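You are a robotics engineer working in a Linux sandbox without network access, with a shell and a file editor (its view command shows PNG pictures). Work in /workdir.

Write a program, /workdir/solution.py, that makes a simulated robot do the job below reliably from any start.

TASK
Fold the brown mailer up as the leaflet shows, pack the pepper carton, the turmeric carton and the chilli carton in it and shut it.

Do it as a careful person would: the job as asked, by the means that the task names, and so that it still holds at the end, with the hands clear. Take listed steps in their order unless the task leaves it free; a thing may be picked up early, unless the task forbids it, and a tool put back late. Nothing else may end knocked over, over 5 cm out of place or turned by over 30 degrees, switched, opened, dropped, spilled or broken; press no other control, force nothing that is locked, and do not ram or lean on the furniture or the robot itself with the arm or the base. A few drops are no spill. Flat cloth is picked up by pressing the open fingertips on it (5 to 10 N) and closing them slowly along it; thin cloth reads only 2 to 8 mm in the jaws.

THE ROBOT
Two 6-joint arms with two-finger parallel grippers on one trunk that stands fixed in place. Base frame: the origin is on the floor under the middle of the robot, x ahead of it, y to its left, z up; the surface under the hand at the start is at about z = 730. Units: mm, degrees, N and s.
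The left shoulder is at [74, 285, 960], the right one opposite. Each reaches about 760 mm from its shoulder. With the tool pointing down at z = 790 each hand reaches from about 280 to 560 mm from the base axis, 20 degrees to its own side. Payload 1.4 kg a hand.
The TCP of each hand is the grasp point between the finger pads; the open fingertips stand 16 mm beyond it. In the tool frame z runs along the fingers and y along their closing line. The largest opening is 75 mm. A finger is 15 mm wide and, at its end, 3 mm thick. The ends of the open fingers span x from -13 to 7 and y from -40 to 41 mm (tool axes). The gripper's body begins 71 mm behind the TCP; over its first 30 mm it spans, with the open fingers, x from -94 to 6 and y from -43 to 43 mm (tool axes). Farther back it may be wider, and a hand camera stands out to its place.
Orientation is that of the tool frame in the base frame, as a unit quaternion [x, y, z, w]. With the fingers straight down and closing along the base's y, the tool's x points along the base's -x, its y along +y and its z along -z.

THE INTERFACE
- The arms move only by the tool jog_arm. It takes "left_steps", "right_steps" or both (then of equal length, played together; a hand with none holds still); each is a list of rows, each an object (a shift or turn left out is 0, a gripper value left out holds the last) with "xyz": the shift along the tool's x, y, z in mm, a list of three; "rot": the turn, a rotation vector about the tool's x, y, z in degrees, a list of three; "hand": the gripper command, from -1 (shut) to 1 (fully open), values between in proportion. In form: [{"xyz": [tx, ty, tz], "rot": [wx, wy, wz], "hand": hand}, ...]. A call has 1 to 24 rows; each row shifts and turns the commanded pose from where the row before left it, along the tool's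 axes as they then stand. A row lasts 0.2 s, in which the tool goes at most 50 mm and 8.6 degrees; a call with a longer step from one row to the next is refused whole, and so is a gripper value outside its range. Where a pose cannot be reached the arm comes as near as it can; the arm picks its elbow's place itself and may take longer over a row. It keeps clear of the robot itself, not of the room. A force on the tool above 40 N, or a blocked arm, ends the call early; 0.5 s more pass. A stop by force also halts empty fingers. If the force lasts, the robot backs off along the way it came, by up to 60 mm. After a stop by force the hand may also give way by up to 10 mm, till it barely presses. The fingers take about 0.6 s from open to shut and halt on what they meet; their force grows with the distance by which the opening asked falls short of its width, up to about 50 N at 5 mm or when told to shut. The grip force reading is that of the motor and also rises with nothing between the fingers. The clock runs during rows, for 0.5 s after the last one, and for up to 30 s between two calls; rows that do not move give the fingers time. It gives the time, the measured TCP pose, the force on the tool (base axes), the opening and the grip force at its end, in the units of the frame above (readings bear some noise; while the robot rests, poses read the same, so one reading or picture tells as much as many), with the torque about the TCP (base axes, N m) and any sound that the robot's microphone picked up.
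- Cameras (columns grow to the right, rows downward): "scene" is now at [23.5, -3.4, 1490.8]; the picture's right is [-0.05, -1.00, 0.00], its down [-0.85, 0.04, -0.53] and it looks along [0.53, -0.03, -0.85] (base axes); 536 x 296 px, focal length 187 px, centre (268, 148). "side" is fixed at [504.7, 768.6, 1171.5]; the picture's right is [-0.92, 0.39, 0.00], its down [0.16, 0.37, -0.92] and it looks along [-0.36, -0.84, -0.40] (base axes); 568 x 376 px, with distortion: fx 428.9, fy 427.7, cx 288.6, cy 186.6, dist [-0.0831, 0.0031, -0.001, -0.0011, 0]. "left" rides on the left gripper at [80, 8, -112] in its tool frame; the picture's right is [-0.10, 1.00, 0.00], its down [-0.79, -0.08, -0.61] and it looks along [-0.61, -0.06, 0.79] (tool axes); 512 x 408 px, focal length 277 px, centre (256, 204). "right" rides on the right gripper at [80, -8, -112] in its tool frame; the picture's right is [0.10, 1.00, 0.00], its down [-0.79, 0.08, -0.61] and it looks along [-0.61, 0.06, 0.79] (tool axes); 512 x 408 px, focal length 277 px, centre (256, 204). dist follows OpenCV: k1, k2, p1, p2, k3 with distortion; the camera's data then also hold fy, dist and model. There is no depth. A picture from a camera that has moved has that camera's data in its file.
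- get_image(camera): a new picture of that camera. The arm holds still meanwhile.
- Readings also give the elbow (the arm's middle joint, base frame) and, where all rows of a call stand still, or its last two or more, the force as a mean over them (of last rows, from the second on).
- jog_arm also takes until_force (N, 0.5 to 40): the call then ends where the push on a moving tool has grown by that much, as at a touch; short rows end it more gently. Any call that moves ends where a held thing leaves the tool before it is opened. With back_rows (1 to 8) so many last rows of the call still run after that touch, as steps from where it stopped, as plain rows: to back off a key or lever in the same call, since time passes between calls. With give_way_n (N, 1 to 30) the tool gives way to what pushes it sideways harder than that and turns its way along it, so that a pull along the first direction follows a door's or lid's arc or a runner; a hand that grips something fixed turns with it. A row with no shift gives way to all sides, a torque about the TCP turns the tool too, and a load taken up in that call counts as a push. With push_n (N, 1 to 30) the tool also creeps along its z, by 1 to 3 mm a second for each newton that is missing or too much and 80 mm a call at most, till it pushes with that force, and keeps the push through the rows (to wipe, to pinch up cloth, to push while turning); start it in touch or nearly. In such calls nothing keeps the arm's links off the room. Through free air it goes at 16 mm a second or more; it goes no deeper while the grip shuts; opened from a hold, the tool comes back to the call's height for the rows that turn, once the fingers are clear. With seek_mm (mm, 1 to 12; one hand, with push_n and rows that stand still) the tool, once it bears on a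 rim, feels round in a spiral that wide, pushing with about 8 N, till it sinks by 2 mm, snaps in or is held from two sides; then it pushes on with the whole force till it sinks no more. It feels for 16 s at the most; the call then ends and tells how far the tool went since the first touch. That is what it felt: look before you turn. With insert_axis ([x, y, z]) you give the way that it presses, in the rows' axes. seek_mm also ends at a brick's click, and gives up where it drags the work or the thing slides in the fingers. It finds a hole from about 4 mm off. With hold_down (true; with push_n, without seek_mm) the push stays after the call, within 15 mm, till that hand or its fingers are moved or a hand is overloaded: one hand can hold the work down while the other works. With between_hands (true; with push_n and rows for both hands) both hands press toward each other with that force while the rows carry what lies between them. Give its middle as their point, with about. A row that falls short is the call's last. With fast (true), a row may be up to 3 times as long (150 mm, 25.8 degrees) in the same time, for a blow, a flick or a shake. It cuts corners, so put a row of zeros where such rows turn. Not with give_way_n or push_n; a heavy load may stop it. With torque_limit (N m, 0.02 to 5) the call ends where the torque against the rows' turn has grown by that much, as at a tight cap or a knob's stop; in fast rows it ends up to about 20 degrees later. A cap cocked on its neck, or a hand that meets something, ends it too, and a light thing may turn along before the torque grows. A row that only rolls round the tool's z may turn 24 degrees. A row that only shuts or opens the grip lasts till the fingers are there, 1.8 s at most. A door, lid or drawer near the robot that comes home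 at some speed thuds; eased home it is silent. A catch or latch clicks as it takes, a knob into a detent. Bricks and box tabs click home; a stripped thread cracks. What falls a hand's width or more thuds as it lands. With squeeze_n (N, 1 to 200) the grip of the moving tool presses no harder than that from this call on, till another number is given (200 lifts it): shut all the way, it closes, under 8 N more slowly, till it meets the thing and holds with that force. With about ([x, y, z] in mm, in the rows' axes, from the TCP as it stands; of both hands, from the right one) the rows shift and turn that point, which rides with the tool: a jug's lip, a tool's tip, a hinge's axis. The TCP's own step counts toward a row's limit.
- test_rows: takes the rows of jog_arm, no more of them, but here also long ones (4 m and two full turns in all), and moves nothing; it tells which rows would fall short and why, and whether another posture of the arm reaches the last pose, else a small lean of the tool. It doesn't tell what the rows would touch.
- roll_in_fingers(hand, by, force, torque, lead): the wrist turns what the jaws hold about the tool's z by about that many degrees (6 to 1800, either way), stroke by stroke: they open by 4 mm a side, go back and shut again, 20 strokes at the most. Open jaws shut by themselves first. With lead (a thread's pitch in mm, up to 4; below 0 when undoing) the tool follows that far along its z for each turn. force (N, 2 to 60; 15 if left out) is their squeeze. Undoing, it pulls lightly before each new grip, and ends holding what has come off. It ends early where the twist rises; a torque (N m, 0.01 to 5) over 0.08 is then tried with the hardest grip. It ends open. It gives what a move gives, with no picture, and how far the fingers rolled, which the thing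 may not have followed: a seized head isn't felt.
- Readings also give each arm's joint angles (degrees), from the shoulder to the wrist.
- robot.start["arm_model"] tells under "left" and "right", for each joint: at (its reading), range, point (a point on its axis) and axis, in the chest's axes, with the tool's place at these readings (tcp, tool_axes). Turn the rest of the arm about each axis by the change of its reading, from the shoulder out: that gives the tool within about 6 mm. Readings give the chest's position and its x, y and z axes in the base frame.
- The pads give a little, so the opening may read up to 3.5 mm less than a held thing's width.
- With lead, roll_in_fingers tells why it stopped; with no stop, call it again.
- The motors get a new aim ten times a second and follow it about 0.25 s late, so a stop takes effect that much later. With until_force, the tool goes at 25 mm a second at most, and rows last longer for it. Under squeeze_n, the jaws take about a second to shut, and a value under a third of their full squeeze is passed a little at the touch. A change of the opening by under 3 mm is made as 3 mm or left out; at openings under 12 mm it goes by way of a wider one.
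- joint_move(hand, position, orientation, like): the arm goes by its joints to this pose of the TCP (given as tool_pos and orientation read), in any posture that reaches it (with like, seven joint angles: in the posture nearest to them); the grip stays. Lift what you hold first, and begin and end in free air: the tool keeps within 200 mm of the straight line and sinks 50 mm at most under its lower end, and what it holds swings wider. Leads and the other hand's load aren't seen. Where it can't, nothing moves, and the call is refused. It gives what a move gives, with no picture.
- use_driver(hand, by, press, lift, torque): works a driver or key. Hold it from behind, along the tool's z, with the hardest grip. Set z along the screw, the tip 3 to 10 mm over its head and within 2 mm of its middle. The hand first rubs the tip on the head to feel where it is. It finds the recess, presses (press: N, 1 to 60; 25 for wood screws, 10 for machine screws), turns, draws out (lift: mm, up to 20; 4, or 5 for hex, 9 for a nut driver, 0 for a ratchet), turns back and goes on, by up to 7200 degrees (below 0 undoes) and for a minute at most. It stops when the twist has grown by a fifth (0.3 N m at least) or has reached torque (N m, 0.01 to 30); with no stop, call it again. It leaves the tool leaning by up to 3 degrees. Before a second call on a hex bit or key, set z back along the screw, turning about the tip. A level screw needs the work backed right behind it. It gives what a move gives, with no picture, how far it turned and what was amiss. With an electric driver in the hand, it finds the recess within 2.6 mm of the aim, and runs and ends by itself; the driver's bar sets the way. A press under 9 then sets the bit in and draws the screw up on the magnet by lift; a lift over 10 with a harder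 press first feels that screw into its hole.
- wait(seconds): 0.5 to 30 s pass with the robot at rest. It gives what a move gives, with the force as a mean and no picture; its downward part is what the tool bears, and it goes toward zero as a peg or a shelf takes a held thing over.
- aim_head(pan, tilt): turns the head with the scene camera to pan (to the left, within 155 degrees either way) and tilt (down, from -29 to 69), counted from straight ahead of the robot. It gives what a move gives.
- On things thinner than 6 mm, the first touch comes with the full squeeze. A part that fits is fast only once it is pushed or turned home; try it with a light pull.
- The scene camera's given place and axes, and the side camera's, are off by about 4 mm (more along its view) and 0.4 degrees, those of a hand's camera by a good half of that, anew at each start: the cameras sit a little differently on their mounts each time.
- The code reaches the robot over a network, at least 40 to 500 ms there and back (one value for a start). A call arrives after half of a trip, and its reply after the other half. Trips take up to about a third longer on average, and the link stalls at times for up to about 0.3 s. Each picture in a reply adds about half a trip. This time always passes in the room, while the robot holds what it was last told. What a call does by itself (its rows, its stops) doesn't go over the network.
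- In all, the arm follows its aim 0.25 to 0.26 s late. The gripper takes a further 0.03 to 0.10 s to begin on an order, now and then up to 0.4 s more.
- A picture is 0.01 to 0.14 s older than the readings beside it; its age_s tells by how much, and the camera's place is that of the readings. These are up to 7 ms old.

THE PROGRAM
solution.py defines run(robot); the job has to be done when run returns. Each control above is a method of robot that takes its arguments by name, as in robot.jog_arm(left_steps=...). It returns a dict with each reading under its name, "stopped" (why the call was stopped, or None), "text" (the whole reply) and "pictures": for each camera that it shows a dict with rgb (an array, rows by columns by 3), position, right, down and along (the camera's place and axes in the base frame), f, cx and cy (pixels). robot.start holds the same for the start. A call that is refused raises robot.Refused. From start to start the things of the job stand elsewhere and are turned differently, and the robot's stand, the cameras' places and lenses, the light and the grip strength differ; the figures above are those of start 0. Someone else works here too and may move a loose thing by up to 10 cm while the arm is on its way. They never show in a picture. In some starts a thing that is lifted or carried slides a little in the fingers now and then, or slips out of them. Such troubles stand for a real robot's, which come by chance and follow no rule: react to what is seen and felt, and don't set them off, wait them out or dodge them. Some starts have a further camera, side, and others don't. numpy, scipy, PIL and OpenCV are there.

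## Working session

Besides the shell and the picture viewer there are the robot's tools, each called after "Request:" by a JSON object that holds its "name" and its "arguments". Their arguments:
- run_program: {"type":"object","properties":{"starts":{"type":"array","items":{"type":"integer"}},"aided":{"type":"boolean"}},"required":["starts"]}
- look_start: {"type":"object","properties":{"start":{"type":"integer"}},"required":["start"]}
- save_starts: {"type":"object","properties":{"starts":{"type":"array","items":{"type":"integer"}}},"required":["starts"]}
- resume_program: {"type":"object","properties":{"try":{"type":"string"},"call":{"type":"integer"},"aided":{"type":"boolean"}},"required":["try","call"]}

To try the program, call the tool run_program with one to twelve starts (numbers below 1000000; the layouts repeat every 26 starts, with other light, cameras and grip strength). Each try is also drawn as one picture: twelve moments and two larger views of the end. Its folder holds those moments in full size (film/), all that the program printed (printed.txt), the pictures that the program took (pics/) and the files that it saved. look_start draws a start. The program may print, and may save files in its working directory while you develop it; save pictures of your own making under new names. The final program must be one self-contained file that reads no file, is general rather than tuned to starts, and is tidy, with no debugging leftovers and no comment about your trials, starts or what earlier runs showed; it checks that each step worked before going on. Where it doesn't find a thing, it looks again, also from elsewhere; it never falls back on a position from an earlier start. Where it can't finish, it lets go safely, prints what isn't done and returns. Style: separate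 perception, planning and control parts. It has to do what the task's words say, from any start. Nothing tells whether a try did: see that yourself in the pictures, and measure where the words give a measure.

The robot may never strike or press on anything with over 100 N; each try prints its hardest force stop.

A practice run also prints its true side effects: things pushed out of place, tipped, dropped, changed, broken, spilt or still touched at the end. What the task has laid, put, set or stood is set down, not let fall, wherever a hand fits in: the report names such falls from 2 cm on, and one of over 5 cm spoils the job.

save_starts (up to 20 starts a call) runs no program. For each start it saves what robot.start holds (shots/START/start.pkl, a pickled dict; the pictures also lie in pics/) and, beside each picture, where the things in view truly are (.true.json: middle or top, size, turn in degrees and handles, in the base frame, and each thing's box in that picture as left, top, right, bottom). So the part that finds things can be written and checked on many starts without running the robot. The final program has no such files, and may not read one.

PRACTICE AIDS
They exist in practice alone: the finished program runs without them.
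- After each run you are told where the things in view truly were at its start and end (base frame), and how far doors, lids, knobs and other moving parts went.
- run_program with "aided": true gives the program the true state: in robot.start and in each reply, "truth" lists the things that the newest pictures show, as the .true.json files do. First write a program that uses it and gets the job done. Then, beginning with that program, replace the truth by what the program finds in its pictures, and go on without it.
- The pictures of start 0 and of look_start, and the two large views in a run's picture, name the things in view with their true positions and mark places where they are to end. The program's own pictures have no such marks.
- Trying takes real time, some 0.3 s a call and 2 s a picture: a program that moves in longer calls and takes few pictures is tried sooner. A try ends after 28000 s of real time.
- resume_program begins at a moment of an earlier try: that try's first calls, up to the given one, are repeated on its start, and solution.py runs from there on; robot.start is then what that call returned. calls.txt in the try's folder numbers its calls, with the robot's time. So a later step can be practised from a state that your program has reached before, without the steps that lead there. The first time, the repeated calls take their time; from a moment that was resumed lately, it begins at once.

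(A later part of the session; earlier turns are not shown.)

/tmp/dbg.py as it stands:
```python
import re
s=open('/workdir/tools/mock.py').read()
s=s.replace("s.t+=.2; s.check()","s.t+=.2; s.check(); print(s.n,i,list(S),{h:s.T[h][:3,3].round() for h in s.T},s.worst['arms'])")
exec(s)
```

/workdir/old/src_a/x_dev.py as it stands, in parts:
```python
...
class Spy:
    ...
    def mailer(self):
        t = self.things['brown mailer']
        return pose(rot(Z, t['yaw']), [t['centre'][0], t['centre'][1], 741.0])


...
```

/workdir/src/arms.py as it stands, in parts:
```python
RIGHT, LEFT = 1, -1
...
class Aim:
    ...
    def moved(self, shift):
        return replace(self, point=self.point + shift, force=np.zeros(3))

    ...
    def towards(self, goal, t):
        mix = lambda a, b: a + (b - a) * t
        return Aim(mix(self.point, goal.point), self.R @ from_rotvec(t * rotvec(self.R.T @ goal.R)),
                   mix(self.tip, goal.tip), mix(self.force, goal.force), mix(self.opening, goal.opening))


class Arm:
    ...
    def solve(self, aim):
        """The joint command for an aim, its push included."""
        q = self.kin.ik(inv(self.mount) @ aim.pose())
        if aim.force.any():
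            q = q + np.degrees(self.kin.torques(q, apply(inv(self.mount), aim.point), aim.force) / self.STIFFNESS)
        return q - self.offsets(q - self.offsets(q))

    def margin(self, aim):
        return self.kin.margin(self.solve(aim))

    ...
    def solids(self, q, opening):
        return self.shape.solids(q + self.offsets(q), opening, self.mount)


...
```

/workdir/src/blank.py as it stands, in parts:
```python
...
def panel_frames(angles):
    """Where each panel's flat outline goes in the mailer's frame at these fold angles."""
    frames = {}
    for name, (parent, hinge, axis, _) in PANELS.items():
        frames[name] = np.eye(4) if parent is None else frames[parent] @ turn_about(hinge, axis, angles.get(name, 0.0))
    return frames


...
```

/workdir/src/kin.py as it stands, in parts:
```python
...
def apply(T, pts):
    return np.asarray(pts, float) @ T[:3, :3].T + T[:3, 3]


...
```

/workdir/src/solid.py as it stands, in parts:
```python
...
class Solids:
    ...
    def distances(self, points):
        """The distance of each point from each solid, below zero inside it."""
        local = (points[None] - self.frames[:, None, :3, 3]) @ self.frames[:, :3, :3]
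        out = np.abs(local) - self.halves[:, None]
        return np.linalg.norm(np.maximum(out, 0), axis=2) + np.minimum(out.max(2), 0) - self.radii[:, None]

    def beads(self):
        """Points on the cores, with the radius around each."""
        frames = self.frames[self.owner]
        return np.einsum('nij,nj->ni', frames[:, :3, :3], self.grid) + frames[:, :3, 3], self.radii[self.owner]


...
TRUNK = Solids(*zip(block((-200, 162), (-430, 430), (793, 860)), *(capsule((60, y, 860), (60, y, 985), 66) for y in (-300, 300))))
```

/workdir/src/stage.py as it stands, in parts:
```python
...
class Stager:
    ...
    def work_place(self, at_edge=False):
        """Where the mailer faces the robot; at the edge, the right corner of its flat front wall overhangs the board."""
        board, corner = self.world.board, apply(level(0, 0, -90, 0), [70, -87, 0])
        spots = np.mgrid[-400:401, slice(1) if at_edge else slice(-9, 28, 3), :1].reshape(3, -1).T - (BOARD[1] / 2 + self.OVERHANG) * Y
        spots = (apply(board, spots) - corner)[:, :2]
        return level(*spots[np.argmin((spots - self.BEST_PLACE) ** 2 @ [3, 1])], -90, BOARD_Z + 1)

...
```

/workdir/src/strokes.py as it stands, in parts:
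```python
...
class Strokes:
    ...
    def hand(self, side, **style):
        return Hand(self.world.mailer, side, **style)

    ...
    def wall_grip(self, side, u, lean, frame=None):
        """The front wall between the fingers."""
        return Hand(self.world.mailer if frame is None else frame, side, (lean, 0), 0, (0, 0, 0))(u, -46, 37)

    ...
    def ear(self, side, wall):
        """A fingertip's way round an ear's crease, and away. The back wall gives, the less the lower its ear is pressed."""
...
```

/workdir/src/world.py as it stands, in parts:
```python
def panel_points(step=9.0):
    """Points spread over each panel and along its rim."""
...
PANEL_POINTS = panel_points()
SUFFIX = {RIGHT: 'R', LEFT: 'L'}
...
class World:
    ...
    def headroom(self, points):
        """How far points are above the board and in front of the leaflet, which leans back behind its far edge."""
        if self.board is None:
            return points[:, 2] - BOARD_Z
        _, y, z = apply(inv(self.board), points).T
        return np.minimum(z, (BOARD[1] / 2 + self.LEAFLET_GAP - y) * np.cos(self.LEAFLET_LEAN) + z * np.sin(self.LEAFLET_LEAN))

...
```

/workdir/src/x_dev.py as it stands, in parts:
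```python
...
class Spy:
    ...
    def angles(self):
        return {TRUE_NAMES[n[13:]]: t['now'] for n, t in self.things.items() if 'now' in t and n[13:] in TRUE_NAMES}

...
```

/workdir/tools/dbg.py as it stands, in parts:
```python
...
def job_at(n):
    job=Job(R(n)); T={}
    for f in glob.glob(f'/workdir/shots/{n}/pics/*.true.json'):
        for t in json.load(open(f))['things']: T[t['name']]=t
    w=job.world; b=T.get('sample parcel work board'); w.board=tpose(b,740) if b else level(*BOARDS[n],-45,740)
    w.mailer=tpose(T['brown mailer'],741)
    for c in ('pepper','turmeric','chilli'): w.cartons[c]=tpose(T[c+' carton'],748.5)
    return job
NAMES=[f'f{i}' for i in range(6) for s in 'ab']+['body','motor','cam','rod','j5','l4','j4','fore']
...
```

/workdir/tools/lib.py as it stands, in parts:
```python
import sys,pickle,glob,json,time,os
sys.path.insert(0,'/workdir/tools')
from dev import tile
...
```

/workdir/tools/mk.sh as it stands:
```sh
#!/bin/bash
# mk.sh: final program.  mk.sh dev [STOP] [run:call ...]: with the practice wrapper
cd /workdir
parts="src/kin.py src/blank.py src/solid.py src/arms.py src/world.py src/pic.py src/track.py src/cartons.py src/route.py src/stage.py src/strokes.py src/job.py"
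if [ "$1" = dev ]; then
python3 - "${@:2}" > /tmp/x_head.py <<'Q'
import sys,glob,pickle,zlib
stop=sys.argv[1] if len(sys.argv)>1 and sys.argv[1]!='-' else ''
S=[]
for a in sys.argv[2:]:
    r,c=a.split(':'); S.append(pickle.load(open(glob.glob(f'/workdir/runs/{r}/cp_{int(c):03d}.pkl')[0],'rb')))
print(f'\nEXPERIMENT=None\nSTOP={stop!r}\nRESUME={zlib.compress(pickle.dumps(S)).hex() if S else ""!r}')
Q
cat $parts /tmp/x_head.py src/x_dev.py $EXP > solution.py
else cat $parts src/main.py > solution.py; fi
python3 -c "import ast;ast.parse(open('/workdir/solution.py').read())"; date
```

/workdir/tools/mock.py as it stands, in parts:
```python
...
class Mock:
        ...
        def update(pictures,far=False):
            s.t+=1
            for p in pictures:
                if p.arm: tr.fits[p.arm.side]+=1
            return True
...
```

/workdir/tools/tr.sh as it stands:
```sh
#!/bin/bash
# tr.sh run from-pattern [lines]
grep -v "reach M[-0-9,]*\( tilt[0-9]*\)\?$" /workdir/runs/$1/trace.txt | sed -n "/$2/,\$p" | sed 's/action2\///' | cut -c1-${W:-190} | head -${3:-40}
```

```bash
cd /workdir && tools/mk.sh dev >/dev/null && cat tools/lib.py && cat > /tmp/c1.py <<'E'
import sys; sys.path.insert(0,'/workdir/tools')
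from dbg import *
job=job_at(7); w=job.world; w.mailer=job.stager.work_place()
DENSE=panel_points(3.0)
for side,back0,wing in ((LEFT,89,0),(RIGHT,76,17),(RIGHT,89,17)):
    S=SUFFIX[side]
    w.angles.update(front=90,back=back0,lid=9,wingR=wing,bearR=-21,bearL=-21)
    keys,away=job.strokes.ear(side,'back')
    arm=job.arms[side]; print(side,back0,wing)
    for a,b in zip(keys,keys[1:]):
        for t in (0,.33,.66):
            aim=a.aim.towards(b.aim,t); s=''
            so=arm.solids(arm.solve(replace(aim,force=np.zeros(3))),0)
            for bk in (70,76,83,90):
                fr=panel_frames({**w.angles,'back':bk})
                d=so.distances(apply(w.mailer@fr['wing'+S],DENSE['wing'+S]))
                i,j=np.unravel_index(d.argmin(),d.shape)
                s+=f' | {bk}: {d.min():5.1f} {NAMES[i]} {DENSE["wing"+S][j][:2].round()}'
            print(round(a.angles['bear'+S]+t*(b.angles['bear'+S]-a.angles['bear'+S])),s)
E
python3 /tmp/c1.py
```

```text
import sys,pickle,glob,json,time,os
sys.path.insert(0,'/workdir/tools')
from dev import tile
for _f in ('kin','blank','solid','arms','world','pic','track','cartons','route','stage','strokes','job'):
    if os.path.exists(f'/workdir/src/{_f}.py'): exec(compile(open(f'/workdir/src/{_f}.py').read(),_f,'exec'),globals())
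np.set_printoptions(suppress=True,precision=1,linewidth=170)
TRUE_NAMES = {'front wall': 'front', 'back wall': 'back', 'lid': 'lid', 'tuck flap': 'tuck'}
for _s in ('left', 'right'):
    for _a, _b in (('front ear', 'fear'), ('back ear', 'bear'), ('lid wing', 'wing'), ('outer wall', 'outer'), ('wall top', 'top'), ('inner wall', 'inner')):
        TRUE_NAMES[f'{_s} {_a}'] = _b + _s[0].upper()
def shots(name):
    """yields (camera, shot, last reply with readings, things so far, fresh names)"""
    L=pickle.load(open(glob.glob(f'/workdir/runs/{name}/log.pkl')[0],'rb')); st=L['start']; last=st
    things={t['name']:t for t in st.get('truth') or []}; out=[]
    for e in L['log']:
        r=e['reply']
        if 'time' in r: last=r
        things={**things,**{t['name']:t for t in r.get('truth') or []}}
        if e['call']=='get_image': out.append((e['args']['camera'],r['pictures'][e['args']['camera']],last,things,{t['name'] for t in r.get('truth') or []}))
    return st,out
def tpose(t,z=None): return level(t['centre'][0],t['centre'][1],t['yaw'],z or t['centre'][2])
def tangles(things): return {TRUE_NAMES[n[13:]]:t['now'] for n,t in things.items() if 'now' in t and n[13:] in TRUE_NAMES}
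def perr(A,B): D=inv(B)@A; return np.r_[D[:2,3],wrap(heading(D))]
def draw(shot,seen,pic=None,text=''):
    im=shot['rgb'].copy()
    if pic is not None: im=(im*(.5+.5*pic.free[...,None])).astype(np.uint8)
    if len(seen.index):
        for p,n,s in zip(seen.pixels,seen.normals,seen.support()):
            d=np.array([-n[1],n[0]])*4
            cv2.line(im,tuple(np.int32((p-d)*16)),tuple(np.int32((p+d)*16)),(0,0,255) if s>.4 else (255,0,0),1,cv2.LINE_AA,4)
    cv2.putText(im,text,(4,14),0,.45,(255,255,255),1,cv2.LINE_AA)
    return im
-1 89 0
0  | 70:   3.0 f4 [-116.  130.] | 76:  11.1 f4 [-114.  127.] | 83:  20.7 f4 [-114.  127.] | 90:  28.7 f3 [-105.  116.]
0  | 70:   6.6 f4 [-116.  130.] | 76:   7.8 f4 [-116.  130.] | 83:  14.7 f4 [-114.  127.] | 90:  23.5 f4 [-114.  127.]
0  | 70:  11.0 f4 [-117.  132.] | 76:  12.1 f4 [-116.  130.] | 83:  13.2 f4 [-116.  130.] | 90:  18.8 f4 [-116.  130.]
0  | 70:  15.6 f4 [-119.  135.] | 76:  16.5 f4 [-117.  132.] | 83:  17.1 f4 [-117.  132.] | 90:  18.0 f4 [-117.  132.]
15  | 70:  16.7 f4 [-119.  135.] | 76:  17.8 f4 [-117.  132.] | 83:  18.4 f4 [-117.  132.] | 90:  18.4 f4 [-117.  132.]
30  | 70:  17.9 f4 [-120.  137.] | 76:  19.0 f4 [-119.  135.] | 83:  19.6 f4 [-117.  132.] | 90:  19.7 f4 [-116.  130.]
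45  | 70:  19.4 f4 [-121.  138.] | 76:  20.3 f4 [-120.  137.] | 83:  21.0 f4 [-119.  135.] | 90:  20.9 f4 [-117.  132.]
60  | 70:  15.2 f4 [-121.  138.] | 76:  14.5 f4 [-121.  138.] | 83:  14.8 f4 [-120.  137.] | 90:  14.8 f4 [-117.  132.]
75  | 70:  19.1 f4 [-121.  138.] | 76:  12.3 f4 [-121.  141.] | 83:   9.1 f4 [-121.  138.] | 90:   8.5 f4 [-120.  137.]
90  | 70:  31.3 f4 [-121.  138.] | 76:  22.2 f4 [-121.  141.] | 83:  11.3 f4 [-121.  141.] | 90:   4.1 f4 [-121.  141.]
102  | 70:  32.8 f4 [-120.  137.] | 76:  23.6 f4 [-121.  138.] | 83:  12.6 f4 [-121.  138.] | 90:   1.0 f5 [-116.  163.]
113  | 70:  36.4 f4 [-119.  135.] | 76:  27.1 f4 [-120.  137.] | 83:  16.0 f4 [-121.  138.] | 90:   4.7 f4 [-97. 149.]
125  | 70:  42.7 f4 [-107.  139.] | 76:  32.8 f4 [-77. 150.] | 83:  20.2 f4 [-77. 150.] | 90:   7.5 f4 [-77. 153.]
139  | 70:  36.7 f4 [-102.  139.] | 76:  26.6 f4 [-77. 147.] | 83:  14.2 f4 [-77. 150.] | 90:   2.1 f4 [-77. 150.]
152  | 70:  30.6 f4 [-92. 139.] | 76:  20.4 f4 [-77. 147.] | 83:   8.2 f4 [-77. 147.] | 90:  -2.5 f4 [-77. 147.]
1 76 17
0  | 70:  19.4 f4 [111. 123.] | 76:  26.8 f3 [102. 113.] | 83:  33.5 f2 [ 95. 107.] | 90:  39.3 f2 [ 93. 106.]
0  | 70:  14.8 f4 [114. 127.] | 76:  21.4 f4 [113. 125.] | 83:  29.2 f3 [104. 115.] | 90:  35.1 f2 [ 95. 107.]
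0  | 70:  15.0 f4 [116. 130.] | 76:  18.3 f4 [114. 127.] | 83:  24.9 f4 [114. 127.] | 90:  31.8 f3 [105. 116.]
0  | 70:  18.7 f4 [117. 132.] | 76:  19.2 f4 [117. 132.] | 83:  22.5 f4 [116. 130.] | 90:  28.6 f4 [114. 127.]
15  | 70:  19.7 f4 [117. 132.] | 76:  20.2 f4 [117. 132.] | 83:  20.0 f4 [117. 132.] | 90:  20.9 f4 [116. 130.]
30  | 70:  20.8 f4 [117. 132.] | 76:  21.2 f4 [117. 132.] | 83:  21.1 f4 [116. 130.] | 90:  20.3 f4 [117. 132.]
45  | 70:  22.0 f4 [120. 137.] | 76:  22.4 f4 [119. 135.] | 83:  22.2 f4 [117. 132.] | 90:  21.4 f4 [117. 132.]
60  | 70:  16.1 f4 [121. 138.] | 76:  16.3 f4 [120. 137.] | 83:  16.1 f4 [119. 135.] | 90:  15.2 f4 [117. 132.]
75  | 70:  12.9 f4 [121. 138.] | 76:  10.6 f4 [121. 138.] | 83:   9.9 f4 [120. 137.] | 90:   9.0 f4 [119. 135.]
90  | 70:  19.9 f4 [121. 138.] | 76:  11.2 f4 [121. 141.] | 83:   5.5 f4 [121. 141.] | 90:   2.4 f4 [120. 137.]
102  | 70:  20.6 f4 [121. 138.] | 76:  11.2 f4 [121. 138.] | 83:   0.3 f4 [121. 141.] | 90:  -6.4 f4 [121. 144.]
113  | 70:  23.9 f4 [121. 138.] | 76:  14.4 f4 [121. 138.] | 83:   3.3 f4 [121. 138.] | 90:  -5.6 f4 [121. 141.]
125  | 70:  32.3 f4 [115. 139.] | 76:  22.8 f4 [115. 144.] | 83:  11.4 f4 [111. 144.] | 90:   0.1 f5 [111. 163.]
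139  | 70:  28.1 f4 [111. 139.] | 76:  18.8 f4 [106. 144.] | 83:   7.5 f4 [106. 144.] | 90:  -2.2 f5 [101. 163.]
152  | 70:  24.2 f4 [101. 139.] | 76:  14.6 f4 [101. 144.] | 83:   3.4 f4 [ 96. 144.] | 90:  -4.3 f5 [ 91. 163.]
1 89 17
0  | 70:  13.9 f4 [114. 127.] | 76:  21.1 f3 [105. 116.] | 83:  27.6 f2 [ 95. 107.] | 90:  33.6 f2 [ 95. 107.]
0  | 70:  10.1 f4 [116. 130.] | 76:  16.3 f4 [114. 127.] | 83:  24.3 f3 [105. 116.] | 90:  30.1 f2 [ 97. 109.]
0  | 70:  13.5 f4 [117. 132.] | 76:  14.8 f4 [116. 130.] | 83:  20.5 f4 [116. 130.] | 90:  27.5 f3 [107. 118.]
0  | 70:  18.1 f4 [117. 132.] | 76:  18.4 f4 [117. 132.] | 83:  19.6 f4 [117. 132.] | 90:  24.7 f4 [116. 130.]
15  | 70:  19.3 f4 [117. 132.] | 76:  19.7 f4 [117. 132.] | 83:  19.5 f4 [117. 132.] | 90:  19.4 f4 [117. 132.]
30  | 70:  20.6 f4 [119. 135.] | 76:  20.9 f4 [117. 132.] | 83:  20.8 f4 [117. 132.] | 90:  20.0 f4 [117. 132.]
45  | 70:  22.0 f4 [120. 137.] | 76:  22.4 f4 [119. 135.] | 83:  22.2 f4 [117. 132.] | 90:  21.4 f4 [117. 132.]
60  | 70:  16.1 f4 [121. 138.] | 76:  16.3 f4 [120. 137.] | 83:  16.1 f4 [119. 135.] | 90:  15.2 f4 [117. 132.]
75  | 70:  12.9 f4 [121. 138.] | 76:  10.6 f4 [121. 138.] | 83:   9.9 f4 [120. 137.] | 90:   9.0 f4 [119. 135.]
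90  | 70:  19.9 f4 [121. 138.] | 76:  11.2 f4 [121. 141.] | 83:   5.5 f4 [121. 141.] | 90:   2.4 f4 [120. 137.]
102  | 70:  20.6 f4 [121. 138.] | 76:  11.2 f4 [121. 138.] | 83:   0.3 f4 [121. 141.] | 90:  -6.4 f4 [121. 144.]
113  | 70:  23.9 f4 [121. 138.] | 76:  14.4 f4 [121. 138.] | 83:   3.3 f4 [121. 138.] | 90:  -5.6 f4 [121. 141.]
125  | 70:  32.3 f4 [115. 139.] | 76:  22.8 f4 [115. 144.] | 83:  11.4 f4 [111. 144.] | 90:   0.1 f5 [111. 163.]
139  | 70:  28.1 f4 [111. 139.] | 76:  18.8 f4 [106. 144.] | 83:   7.5 f4 [106. 144.] | 90:  -2.2 f5 [101. 163.]
152  | 70:  24.2 f4 [101. 139.] | 76:  14.6 f4 [101. 144.] | 83:   3.4 f4 [ 96. 144.] | 90:  -4.3 f5 [ 91. 163.]
```

```bash
cd /workdir && cat > /tmp/c2.py <<'E'
import sys; sys.path.insert(0,'/workdir/tools')
from dbg import *
job=job_at(7); w=job.world; w.mailer=job.stager.work_place(); w.cartons={}
print(w.mailer[:3,3])
DENSE=panel_points(4.0); side=RIGHT; arm=job.arms[side]
other=job.strokes.wall_grip(LEFT,56,36); O=job.arms[LEFT].solids(job.arms[LEFT].solve(other),0)
ears=[0,45,70,90,110,135,166]; tilts=[84,87,87,86,83,79,74]; RV=[(29,69),(30,65),(31,63),(32,61),(33,59),(34,58),(34,58)]
backs=[92,92,92,92,92,86,78]
x0=np.array([(44,4,-90),(50,-14,-92),(48,-28,-94),(44,-38,-96),(24,-43,-96),(8,-46,-96),(6,-46,-96)],float)
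def aims(x):
    out=[]
    for e,t,(r,v),p in zip(ears,tilts,RV,x):
        fr=panel_frames({'back':t,'bearR':e})['bearR']
        out.append(job.strokes.hand(side,lean=p[:2],camera=p[2])(*apply(fr,[83+r,v,-4])))
    return out
TS=(0,.34,.67)
things=[]
for k in range(len(ears)-1):
    for t in TS+((1,) if k==len(ears)-2 else ()):
        fr=panel_frames(dict(front=90,fearR=-5,back=backs[k]+t*(backs[k+1]-backs[k]),lid=9,wingR=17))
        things.append((k,t,np.concatenate([apply(w.mailer@fr[n],DENSE[n]) for n in ('wingR',)]),np.concatenate([apply(w.mailer@fr[n],PANEL_POINTS[n]) for n in ('front','fearR')])))
def parts(A,ks=None):
    out={}
    for k,t,W,F in things:
        if ks is not None and k not in ks: continue
        aim=A[k].towards(A[k+1],t); q=arm.solve(aim); so=arm.solids(q,0); p,r=so.beads()
        out[k,t]=[so.distances(W).min(),so.distances(F).min()+3,(w.headroom(p)-r)[so.owner>=10].min()+4,(O.distances(p)-r).min()-12,(TRUNK.distances(p)-r).min()-2,2*arm.kin.margin(q)]
    return out
sc=lambda P:-3*np.log(np.exp(-np.array(list(P.values()))/3).sum())
rng=np.random.default_rng(0); x=x0.copy(); P=parts(aims(x)); best=sc(P); print(np.array(list(P.values())))
t0=time.time()
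while time.time()-t0<100:
    k=rng.integers(1,len(ears)); y=x.copy(); y[k]+=rng.normal(size=3)*[3,3,6]
    Q={**P,**parts(aims(y),(k-1,k))}
    if sc(Q)>best: x,P,best=y,Q,sc(Q)
print(x,best); print(np.array(list(P.values())))
E
python3 /tmp/c2.py; W=200 tools/tr.sh 042_start7 "== lifting the lid" 14
```

```text
[372.7 -23.7 741. ]
[[ 28.8  96.6  52.4 156.  165.1  87.6]
 [ 20.8  88.2  53.9 152.  155.6  84.5]
 [ 19.8  78.2  49.2 148.5 136.1  82.1]
 [ 21.1  67.1  43.8 144.7 117.6  63. ]
 [ 18.4  59.9  42.3 140.2 106.5  50.2]
 [ 15.8  52.8  40.6 135.9  96.4  38.8]
 [ 13.1  45.2  38.5 131.6  87.   28.4]
 [  9.5  39.5  37.3 127.7  81.3  21.8]
 [  6.2  34.1  32.1 124.   76.   16. ]
 [  2.8  28.4  26.8 120.2  71.4  10.9]
 [ -5.5  24.2  30.1 105.9  68.2   8.9]
 [ -6.9  20.5  32.4  91.9  65.6   8.8]
 [ -6.5  17.2  33.8  78.2  63.4  10.7]
 [ -4.5  16.3  34.6  65.9  64.2  15.1]
 [ -0.1  15.8  34.8  54.5  65.3  20.6]
 [  5.3  15.5  34.5  42.4  66.7  27.4]
 [  6.6  18.2  34.   37.6  72.   31.4]
 [  7.   21.   33.5  33.   77.2  35.3]
 [  7.8  24.5  33.   28.5  82.3  39.3]]
[[  44.     4.   -90. ]
 [  57.3   20.8  -70.1]
 [  51.8  -27.7 -116.8]
 [  64.   -12.8 -101.5]
 [  46.   -47.7 -109.7]
 [  -5.8  -53.2  -88. ]
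 [   0.9  -49.3  -97. ]] -2.2674977689859115
[[ 28.8  96.6  52.4 156.  165.1  87.6]
 [ 28.3  88.3  43.4 152.6 167.5  76.7]
 [ 29.7  80.3  35.5 149.8 170.3  67.5]
 [ 32.1  72.4  28.7 147.5 173.6  42.6]
 [ 28.   68.7  29.5 142.1 148.   55.9]
 [ 26.   61.3  30.2 136.5 113.7  63.1]
 [ 26.4  44.1  30.7 131.3  86.4  30.5]
 [ 25.6  46.8  26.8 127.9  92.   39.2]
 [ 24.7  49.4  22.9 124.8  98.9  48.6]
 [ 23.8  52.   18.6 121.7 106.9  52.8]
 [ 19.   40.7  21.  117.2  88.1  34.5]
 [ 14.5  27.3  21.3 113.1  73.6  16.7]
 [ 10.3  12.2  16.3 109.3  40.7   4.1]
 [ -0.3  11.5  21.   81.2  61.3   3. ]
 [  7.1   9.6  22.3  52.4  64.6  15.8]
 [ 22.8   7.   18.3   9.8  67.1  39. ]
 [ 20.   13.1  21.2  17.6  71.8  39.7]
 [ 17.8  16.6  23.6  19.3  76.6  40.3]
 [ 14.8  19.3  25.5  21.2  81.5  41. ]]
#73 129s == lifting the lid
#75 137s lift_lid/pinch_wall M361,-53,-87 front=90 |l [ 41 -48  37] F[ 2 -3  1] w1
#76 138s lift_lid/pinch_wall M370,-26,-89 tilt1 |l [ 70 -38  37] F[-2 -1  5] w1
#80 142s look22 rr 0.76 0.3s dM[ 2.6  1.3 -0.4] fearL=-7:+7 fearR=-7:+7
#82 148s lift_lid M371,-22,-89 tilt10 outerL=7 fearL=-9 bearL=4 |r [101 149   5] F[ 2  5 -2] w0 |l [ 53 -44  46] F[-2  1  4] w1
#83 150s lift_lid M372,-21,-89 tilt4 outerL=2 bearL=1 front=75 wingR=3 |l [ 46 -45  78] F[-0 -0 -1] w30
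#85 158s lift_lid/press M372,-19,-88 back=5 lid=2 wingR=11 |l [ 71 -12  -3] F[ 7  0 18] w0
#86 158s look23 r 0.87 0.1s dM[ 5.6  1.1 -0.1] fearL=-8:+7
#88 166s lift_lid M369,-23,-89 bearL=-1 back=50 lid=4 wingR=23 |r [151 138  42] F[-2 -8  1] w0
#89 168s withdraw/shift M367,-19,-89 |l [ 96 -14  36] F[-1 -1 -1] w0
#92 172s look24 rl 0.79 2.7s dM[ 4.   1.6 -0.7] fearL=-8:+7 fearR=-7:+6 back?=49:+1 lid?=4:-5 wingR=23:-2
#92 172s == folding the back wall up
#94 181s fold_back/press M367,-19,-89 outerL=-0 |l [167  -6  -5] F[ 7 -3 27] w54
#95 185s fold_back M367,-19,-89 back=130 |r [54  1 58] F[-2  5 -1] w0
```

```bash
cd /workdir && cat > /tmp/c2.py <<'E'
import sys; sys.path.insert(0,'/workdir/tools')
from dbg import *
PL=[]
for n in (7,1,6):
    job=job_at(n); PL.append(job.stager.work_place())
w=job.world; w.cartons={}; w.board=None
print([p[:2,3] for p in PL])
w.mailer=PL[0]
DENSE=panel_points(4.0); side=RIGHT; arm=job.arms[side]
other=job.strokes.wall_grip(LEFT,56,36); O=job.arms[LEFT].solids(job.arms[LEFT].solve(other),0)
ears=[0,45,90,108,122,140,166]; tilts=[84,87,86,83,80,77,74]; RV=[(29,69),(30,65),(32,61),(33,59),(34,58),(34,58),(34,58)]
backs=[92,92,92,92,89,85,78]
x0=[np.array([(44,4,-90),(52,0,-90),(60,-18,-100),(46,-44,-100),(22,-52,-96),(4,-50,-92),(4,-47,-96)],float),
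    np.array([(44,4,-90),(52,0,-90),(60,-15,-105),(62,-22,-115),(62,-28,-120),(62,-32,-120),(62,-35,-120)],float)][int(sys.argv[1])]
def aims(x):
    out=[]
    for e,t,(r,v),p in zip(ears,tilts,RV,x):
        fr=panel_frames({'back':t,'bearR':e})['bearR']
        out.append(job.strokes.hand(side,lean=p[:2],camera=p[2])(*apply(fr,[83+r,v,-4])))
    return out
TS=(0,.25,.5,.75)
things=[]
for k in range(len(ears)-1):
    for t in TS+((1,) if k==len(ears)-2 else ()):
        fr=panel_frames(dict(front=90,fearR=-5,back=backs[k]+t*(backs[k+1]-backs[k]),lid=9,wingR=17))
        f2=panel_frames(dict(back=tilts[k]+t*(tilts[k+1]-tilts[k]),lid=9))
        things.append((k,t,np.concatenate([apply(w.mailer@fr[n],DENSE[n]) for n in ('wingR',)]),np.concatenate([apply(w.mailer@fr[n],PANEL_POINTS[n]) for n in ('front','fearR')]),
           np.concatenate([apply(w.mailer@f2[n],DENSE[n][DENSE[n][:,0]>60]) for n in ('back','lid')])))
def parts(A,ks=None):
    out={}
    for k,t,W,F,B in things:
        if ks is not None and k not in ks: continue
        aim=A[k].towards(A[k+1],t); q=arm.solve(aim); so=arm.solids(q,0); p,r=so.beads()
        m=min(arm.margin(aim.moved(P[:3,3]-PL[0][:3,3])) for P in PL[1:])
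        out[k,t]=[so.distances(W).min(),so.distances(F).min()+3,so.distances(B)[2:].min()+8,(w.headroom(p)-r)[so.owner>=10].min()+4,(O.distances(p)-r).min()-12,(TRUNK.distances(p)-r).min()-2,2*min(m,arm.kin.margin(q))+2]
    return out
sc=lambda P:-2*np.log(np.exp(-np.array(list(P.values()))/2).sum())
rough=lambda x:0.004*(np.diff(x,axis=0)**2).sum()**.5*3
rng=np.random.default_rng(0); x=x0.copy(); P=parts(aims(x)); best=sc(P)-rough(x)
t0=time.time()
while time.time()-t0<150:
    k=rng.integers(1,len(ears)); y=x.copy(); y[k]+=rng.normal(size=3)*[2,2,4]
    Q={**P,**parts(aims(y),(k-1,k))}
    if sc(Q)-rough(y)>best: x,P,best=y,Q,sc(Q)-rough(y)
print(x,best); print(np.array(list(P.values()))[6:].round())
E
(python3 /tmp/c2.py 0 > /tmp/o0 &  python3 /tmp/c2.py 1 > /tmp/o1; wait); cat /tmp/o0 /tmp/o1
```

```text
[array([372.7, -23.7]), array([381.9,   4.2]), array([395.6,  44.5])]
[[  44.     4.   -90. ]
 [  46.8  -12.1 -101. ]
 [  48.3  -27.6 -112. ]
 [  43.7  -47.9 -122.9]
 [   3.9  -52.4 -104.5]
 [  -3.9  -46.3  -94.7]
 [  -1.9  -49.9  -96.1]] -1.8513223784957982
[[ 16.  53.  37.  42. 132. 100.  48.]
 [ 16.  45.  37.  38. 126.  90.  39.]
 [ 16.  36.  37.  35. 120.  82.  30.]
 [ 16.  30.  38.  31. 117.  75.  22.]
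 [ 17.  23.  39.  28. 115.  70.  15.]
 [ 18.  16.  40.  24. 112.  57.  10.]
 [ 20.   9.  41.  20. 110.  38.   6.]
 [  5.   7.  41.  32.  97.  47.   2.]
 [  1.   7.  42.  30.  78.  59.   4.]
 [  7.   5.  41.  25.  61.  61.  10.]
 [ 14.   4.  43.  20.  43.  63.  20.]
 [ 13.   7.  40.  24.  37.  63.  26.]
 [ 13.  10.  39.  28.  32.  65.  33.]
 [ 12.  14.  37.  32.  26.  66.  40.]
 [ 12.  18.  35.  36.  19.  68.  48.]
 [ 13.  19.  34.  33.  18.  71.  47.]
 [ 15.  19.  32.  30.  17.  75.  47.]
 [ 16.  19.  30.  27.  16.  78.  47.]
 [ 17.  19.  28.  24.  15.  82.  46.]]
[array([372.7, -23.7]), array([381.9,   4.2]), array([395.6,  44.5])]
[[  44.     4.   -90. ]
 [  54.6   -9.6 -100.6]
 [  57.5  -22.2 -111.1]
 [  55.6  -30.9 -118.8]
 [  53.1  -35.7 -124. ]
 [  53.8  -38.9 -125.9]
 [  51.2  -42.6 -129.7]] 9.009704501769832
[[ 23.  57.  38.  31. 133. 107.  58.]
 [ 23.  50.  36.  28. 127.  99.  49.]
 [ 23.  43.  36.  25. 121.  91.  41.]
 [ 22.  40.  36.  24. 118.  88.  38.]
 [ 21.  37.  35.  23. 116.  85.  34.]
 [ 21.  33.  35.  22. 113.  82.  31.]
 [ 20.  29.  35.  21. 111.  79.  28.]
 [ 20.  27.  34.  21. 109.  78.  26.]
 [ 19.  25.  34.  21. 108.  78.  25.]
 [ 19.  23.  34.  21. 106.  77.  24.]
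 [ 19.  20.  33.  21. 104.  76.  22.]
 [ 18.  20.  32.  20. 103.  77.  23.]
 [ 17.  20.  31.  19. 102.  76.  23.]
 [ 17.  19.  30.  18. 101.  75.  23.]
 [ 16.  19.  29.  17. 100.  74.  24.]
 [ 15.  19.  26.  16. 100.  74.  24.]
 [ 14.  18.  23.  15. 101.  74.  23.]
 [ 14.  18.  21.  15. 101.  74.  22.]
 [ 13.  17.  18.  14.  97.  74.  21.]]
```

```bash
cd /workdir && cat tools/replay.py; W=200 tools/tr.sh 042_start6 "== lifting the lid" 50
```

```text
# offline replay of the looks of a dev run
from lib import *
class FakeRobot:
    def __init__(s,start): s.start=start
def load(name):
    d=glob.glob(f'/workdir/runs/{name}')[0]; L=pickle.load(open(d+'/log.pkl','rb')); L['dir']=d
    L['files']=sorted(glob.glob(d+'/pics/*.png')); return L
def rgb_of(L,call):
    cam=L['log'][call]['args']['camera']; pos=np.array(L['log'][call]['reply']['shot']['position'])
    calls=[k for k,e in enumerate(L['log']) if e['call']=='get_image' and e['args']['camera']==cam]
    files=[f for f in L['files'] if f.endswith('_'+cam+'.png')]
    f=files[len(files)-len(calls)+calls.index(call)]
    return cv2.imread(f)[...,::-1].copy(),f
def setup(L,k):
    look=L['looks'][k]; st=look['state']; world=World(); world.__dict__.update(pickle.loads(pickle.dumps(st['world'])))
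    arms={s:Arm(s,L['start']) for s in (RIGHT,LEFT)}
    for s,(command,aim,opening,errors,reading,width) in st['arms'].items():
        a=arms[s]; a.set_errors(errors); a.command,a.aim,a.sent_opening,a.reading,a.width=command,Aim(**aim),opening,reading,width
    tr=Tracker(arms,world); tr.cov=st['cov'].copy(); tr.fits=dict(st['fits']); pics=[]
    for call,side,readings in look['pictures']:
        for s,(r,w) in readings.items(): arms[s].reading,arms[s].width=r,w
        rgb,f=rgb_of(L,call); shot=dict(L['log'][call]['reply']['shot'],rgb=rgb)
        p=Picture(shot,arms.get(side)); p.hide(PLATFORM); p.shot=shot; p.file=f
        for o in arms.values(): p.hide(o.solids(o.joints(),o.width))
        pics.append(p)
    return tr,world,pics,look
def show(tr,pics,name='r',cols=2):
    ims=[]
    for p in pics:
        seen=[s for s in tr.sightings if s.picture is p]
        ims.append(draw(p.shot,seen[0],p,f'{tr.share:.2f}') if seen else p.shot['rgb'])
    tile(ims,cols,name)
#86 138s == lifting the lid
#88 146s lift_lid/pinch_wall M407,47,-87 front=89 |l [ 40 -47  37] F[ 0 -1  1] w1
#89 146s lift_lid/pinch_wall M404,43,-89 |l [ 36 -50  37] F[-0  2  1] w1
#93 150s look24 rr 0.78 0.3s dM[-5.1 -5.3  0.7] fearL=-4:+5 fearR=-4:+6
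#95 155s lift_lid M400,44,-90 tilt9 outerL=7 |r [100 149   6] F[ 1  3 -0] w0 |l [ 48 -47  45] F[-1  2  1] w1
#96 158s lift_lid M399,51,-88 tilt4 outerL=1 front=75 wingR=2 |l [ 39 -48  79] F[-0  1 -2] w30
#98 165s lift_lid/press M398,52,-87 back=4 wingR=8 |l [ 71 -11  -4] F[ 7 -0 16] w0
#99 165s look25 r 0.80 0.1s dM[-3.1 -4.2  0.2] fearL=-4:+5
#101 173s lift_lid M391,48,-91 bearL=-5 back=46 wingR=23 |r [151 136  38] F[-0 -7  1] w0
#102 175s withdraw/shift M390,51,-91 |l [91 -5 37] F[ 1  2 -2] w0
#105 179s look26 rl 0.48 REJECTED 2.7s
#105 179s look27 rl 0.49 FAR REJECTED 11.9s
#108 196s look28 rlrl 0.64 4.7s dM[-4.7 -2.8 -0.2] bearL=-4:+5 back?=45:-1 lid?=1:+2 wingR=23:+0
#108 196s == folding the back wall up
#110 207s fold_back/press M390,51,-91 |l [165  -3  -3] F[ 5 -0 25] w54
#111 211s fold_back M390,51,-91 back=129 lid=2 |r [54  0 57] F[ 2 -2  0] w0
#112 213s fold_back M390,51,-91 bearL=-17 back=152 lid=22 bearR=-16 wingR=8 |r [ 54 -14  23] F[ 5 -1 17] w0
#114 219s fold_back M388,52,-91 bearL=-52 front=34 back=159 lid=13 bearR=-52 |r [ 52 -14  20] F[-1  2  2] w0
#114 219s TROUBLE stopped in row 1 (right hand): the force on the tool passed its limit at 40 N (the readings are from after the stop); the commanded pose is now the measured one
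#115 221s withdraw/shift M386,52,-92 fearL=-2 bearL=-24 lid=10 bearR=-24 |r [63 -8 65] F[-1  0 -1] w0
#116 222s withdraw/shift M386,52,-92 back=126 |l [186   6  48] F[-2  0 -2] w54
#117 224s clear_hands/shift M367,47,-103 back=94 |r [101  -9 196] F[ 0  1 -2] w0
#118 227s clear_hands/shift M367,47,-103 front=55 |l [241   1 206] F[ 0 -0 -2] w54
#121 229s look29 rl 0.69 2.7s dM[-3.2 -4.1  0.2] front=55:+21 back?=94:-1 lid=9:+2 bearR=-24:+25 wingR=8:+1
#124 234s look30 rl 0.72 0.3s dM[-3.7 -4.3  0.2] front=55:+20 bearR=-24:+25
#124 234s == folding the ears in
#126 245s hold_wall/pinch_wall M392,55,-108 front=52 back=86 lid=8 |r [ 57 -43  35] F[ 2 -1  1] w0
#126 245s TROUBLE the front wall is not between the fingers
#127 247s withdraw/shift M374,53,-115 front=55 |r [ 86 -43  74] F[-2  1 -2] w45
#128 249s clear_hands/shift M374,53,-115 |r [120 -37 195] F[-1 -0 -2] w45
#129 250s clear_hands/shift M374,53,-115 |l [202 -74 206] F[-0  1 -1] w73
#132 252s look31 rl 0.84 1.0s dM[-1.9 -5.1 -0.6] front=55:-1 bearR=-24:+25
#135 256s look32 rl 0.80 0.3s dM[-2.9 -5.9 -0.7] bearR=-24:+24
#135 256s == folding the ears in
#137 262s hold_wall/pinch_wall M376,53,-116 tilt1 front=88 |r [ 57 -44  33] F[-0 -0 -0] w1
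#138 265s hold_wall/pinch_wall M403,43,-90 tilt4 front=85 |r [69 14 36] F[ 3 -2  1] w1
#139 266s fold_ears/hold_wall M400,40,-90 tilt1 front=90 |r [ 61 -46  31] F[ 1 -2  4] w1
#143 270s look33 ll 0.80 0.3s dM[-5.5 -2.7  0.5] bearR=-24:+25
#145 279s fold_ears M398,31,-92 bearL=151 back=64 wingL=61 lid=1 |l [46 45 37] F[ 7 -3  3] w0
#146 281s fold_ears M399,32,-91 bearL=77 back=71 wingL=50 bearR=-15 |l [ 66 -19  78] F[-1  3 -2] w0
#147 286s fold_ears/reach M398,33,-91 bearR=-17
#148 290s fold_ears M398,33,-91 |l [ 37 -37  46] F[-0  3 -1] w0
#149 292s fold_ears M398,33,-91 |l [88 -7 92] F[ 0  2 -1] w0
#153 297s look34 ll 0.63 2.4s dM[-13.1  -2.1   0.4] fearL=-3:-4 bearL?=77:+13 front=91:+0 back=73:-2 wingL=50:-51 lid=1:+6 bearR=-18:+18
#153 297s == folding the ears in
#155 305s fold_ears M398,34,-91 |l [ 37 -37  46] F[-1  3 -1] w0
#156 307s fold_ears M398,34,-91 |l [89 -7 91] F[-1 -1 -2] w0
#157 310s go_to_view/reach M398,34,-91 back=73
#160 312s look35 ll 0.70 1.6s dM[-4.5 -2.2  0.7] fearL=-3:-2 front=91:+1 wingL=50:-51 lid=1:+4 bearR=-18:+19
```

```bash
cd /workdir && for r in runs/03[5-9]* runs/04*; do grep -H "fold_back M" $r/trace.txt | grep -v "back=1[23]" | sed 's/runs.//; s/.trace.txt//; s/action2.//; s/fold_back M[-0-9,]*//' | cut -c1-150 | head -2; grep -A7 "fold_back M" $r/trace.txt | grep -o "back=[0-9]*" | tail -1; done 2>/dev/null | head -70
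```

```text
035_start7:#77 156s  bearL=-18 front=30 back=152 lid=26 bearR=-17 wingR=16 |r [ 53 -18  23] F[ 5 -1 22] w0
035_start7:#79 164s  fearL=-4 bearL=-26 front=26 back=160 lid=15 bearR=-26 |r [134  78  46] F[-0 -4  2] w0
back=160
037_start10:#87 170s  front=31 bearR=-15 back=152 wingR=17 lid=25 bearL=-16 |r [ 53 -19  23] F[ 3 -0 18] w0
037_start10:#89 179s  fearR=-6 front=28 bearR=-21 back=158 fearL=-2 lid=18 bearL=-21 |r [133  78  46] F[-1 -4 -0] w0
back=88
037_start7:#78 159s  bearL=-16 front=31 back=152 lid=25 bearR=-16 wingR=16 |r [ 54 -18  23] F[ 5  3 23] w0
037_start7:#80 168s  fearL=-4 bearL=-23 front=28 back=159 lid=17 bearR=-23 |r [134  79  46] F[-1 -5  1] w0
back=89
038_start1:#96 185s  front=33 bearL=-17 back=152 lid=24 bearR=-17 wingR=17 |r [ 55 -16  23] F[ 5  0 22] w0
038_start1:#98 193s  front=28 bearL=-25 fearL=-3 back=160 lid=15 bearR=-25 |r [134  79  46] F[-1 -6  0] w0
back=89
038_start14:#97 164s  bearL=-16 front=32 back=152 lid=24 wingR=17 bearR=-16 |r [ 55 -17  23] F[ 5 -0 24] w0
038_start14:#99 172s  bearL=-22 front=28 fearL=-3 back=158 lid=17 bearR=-22 |r [135  80  46] F[-1 -5  1] w0
back=88
038_start7:#90 174s  bearL=-17 front=31 back=152 lid=26 bearR=-17 wingR=17 |r [ 54 -18  23] F[ 5  2 22] w0
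038_start7:#92 182s  fearL=-5 bearL=-25 front=26 back=160 lid=16 bearR=-25 |r [135  78  46] F[-0 -0  1] w0
back=90
039_start1:#95 185s  front=34 bearL=-15 back=152 lid=24 bearR=-15 wingR=17 |r [ 54 -16  23] F[ 4 -2 17] w0
039_start1:#97 194s  front=29 bearL=-23 fearL=-5 back=159 lid=16 bearR=-23 |r [135  81  46] F[-1 -5  1] w0
back=88
039_start14:#99 174s  bearL=-16 front=34 fearR=-3 back=152 lid=23 wingR=17 bearR=-16 |r [ 53 -15  23] F[ 5  0 23] w0
039_start14:#101 182s  bearL=-22 front=29 fearL=-5 back=159 lid=16 bearR=-22 |r [134  80  47] F[-1 -4  1] w0
back=89
039_start7:#86 174s  bearL=-15 fearR=-3 front=35 back=151 lid=24 bearR=-15 wingR=17 |r [ 53 -17  24] F[ 2  1 16] w0
039_start7:#88 182s  fearL=-3 bearL=-18 front=31 back=157 lid=18 bearR=-18 |r [133  78  48] F[-1 -4  1] w0
back=87
042_start17:#97 182s  bearL=-17 lid=25 back=152 bearR=-16 wingR=16 |r [ 54 -17  23] F[ 5 -1 24] w0
042_start17:#99 191s  bearL=-24 lid=16 back=159 front=28 bearR=-24 |r [135  79  46] F[-1 -2  1] w0
back=89
042_start2:#95 182s  front=32 bearL=-18 back=152 lid=26 bearR=-18 wingR=16 |r [ 55 -18  23] F[ 4 -2 19] w0
042_start2:#97 191s  front=26 bearL=-25 fearR=-6 back=160 lid=16 bearR=-25 |r [134  79  47] F[-1 -2  1] w0
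back=89
042_start6:#112 213s  bearL=-17 back=152 lid=22 bearR=-16 wingR=8 |r [ 54 -14  23] F[ 5 -1 17] w0
042_start6:#114 219s  bearL=-52 front=34 back=159 lid=13 bearR=-52 |r [ 52 -14  20] F[-1  2  2] w0
back=94
042_start7:#96 187s  bearL=-16 fearR=-3 front=34 back=152 lid=24 bearR=-15 wingR=17 |r [ 56 -17  23] F[ 3 -3 16] w0
042_start7:#98 196s  fearL=-5 bearL=-21 front=30 back=158 lid=17 bearR=-21 |r [136  79  48] F[-2 -6  2] w0
back=89
```

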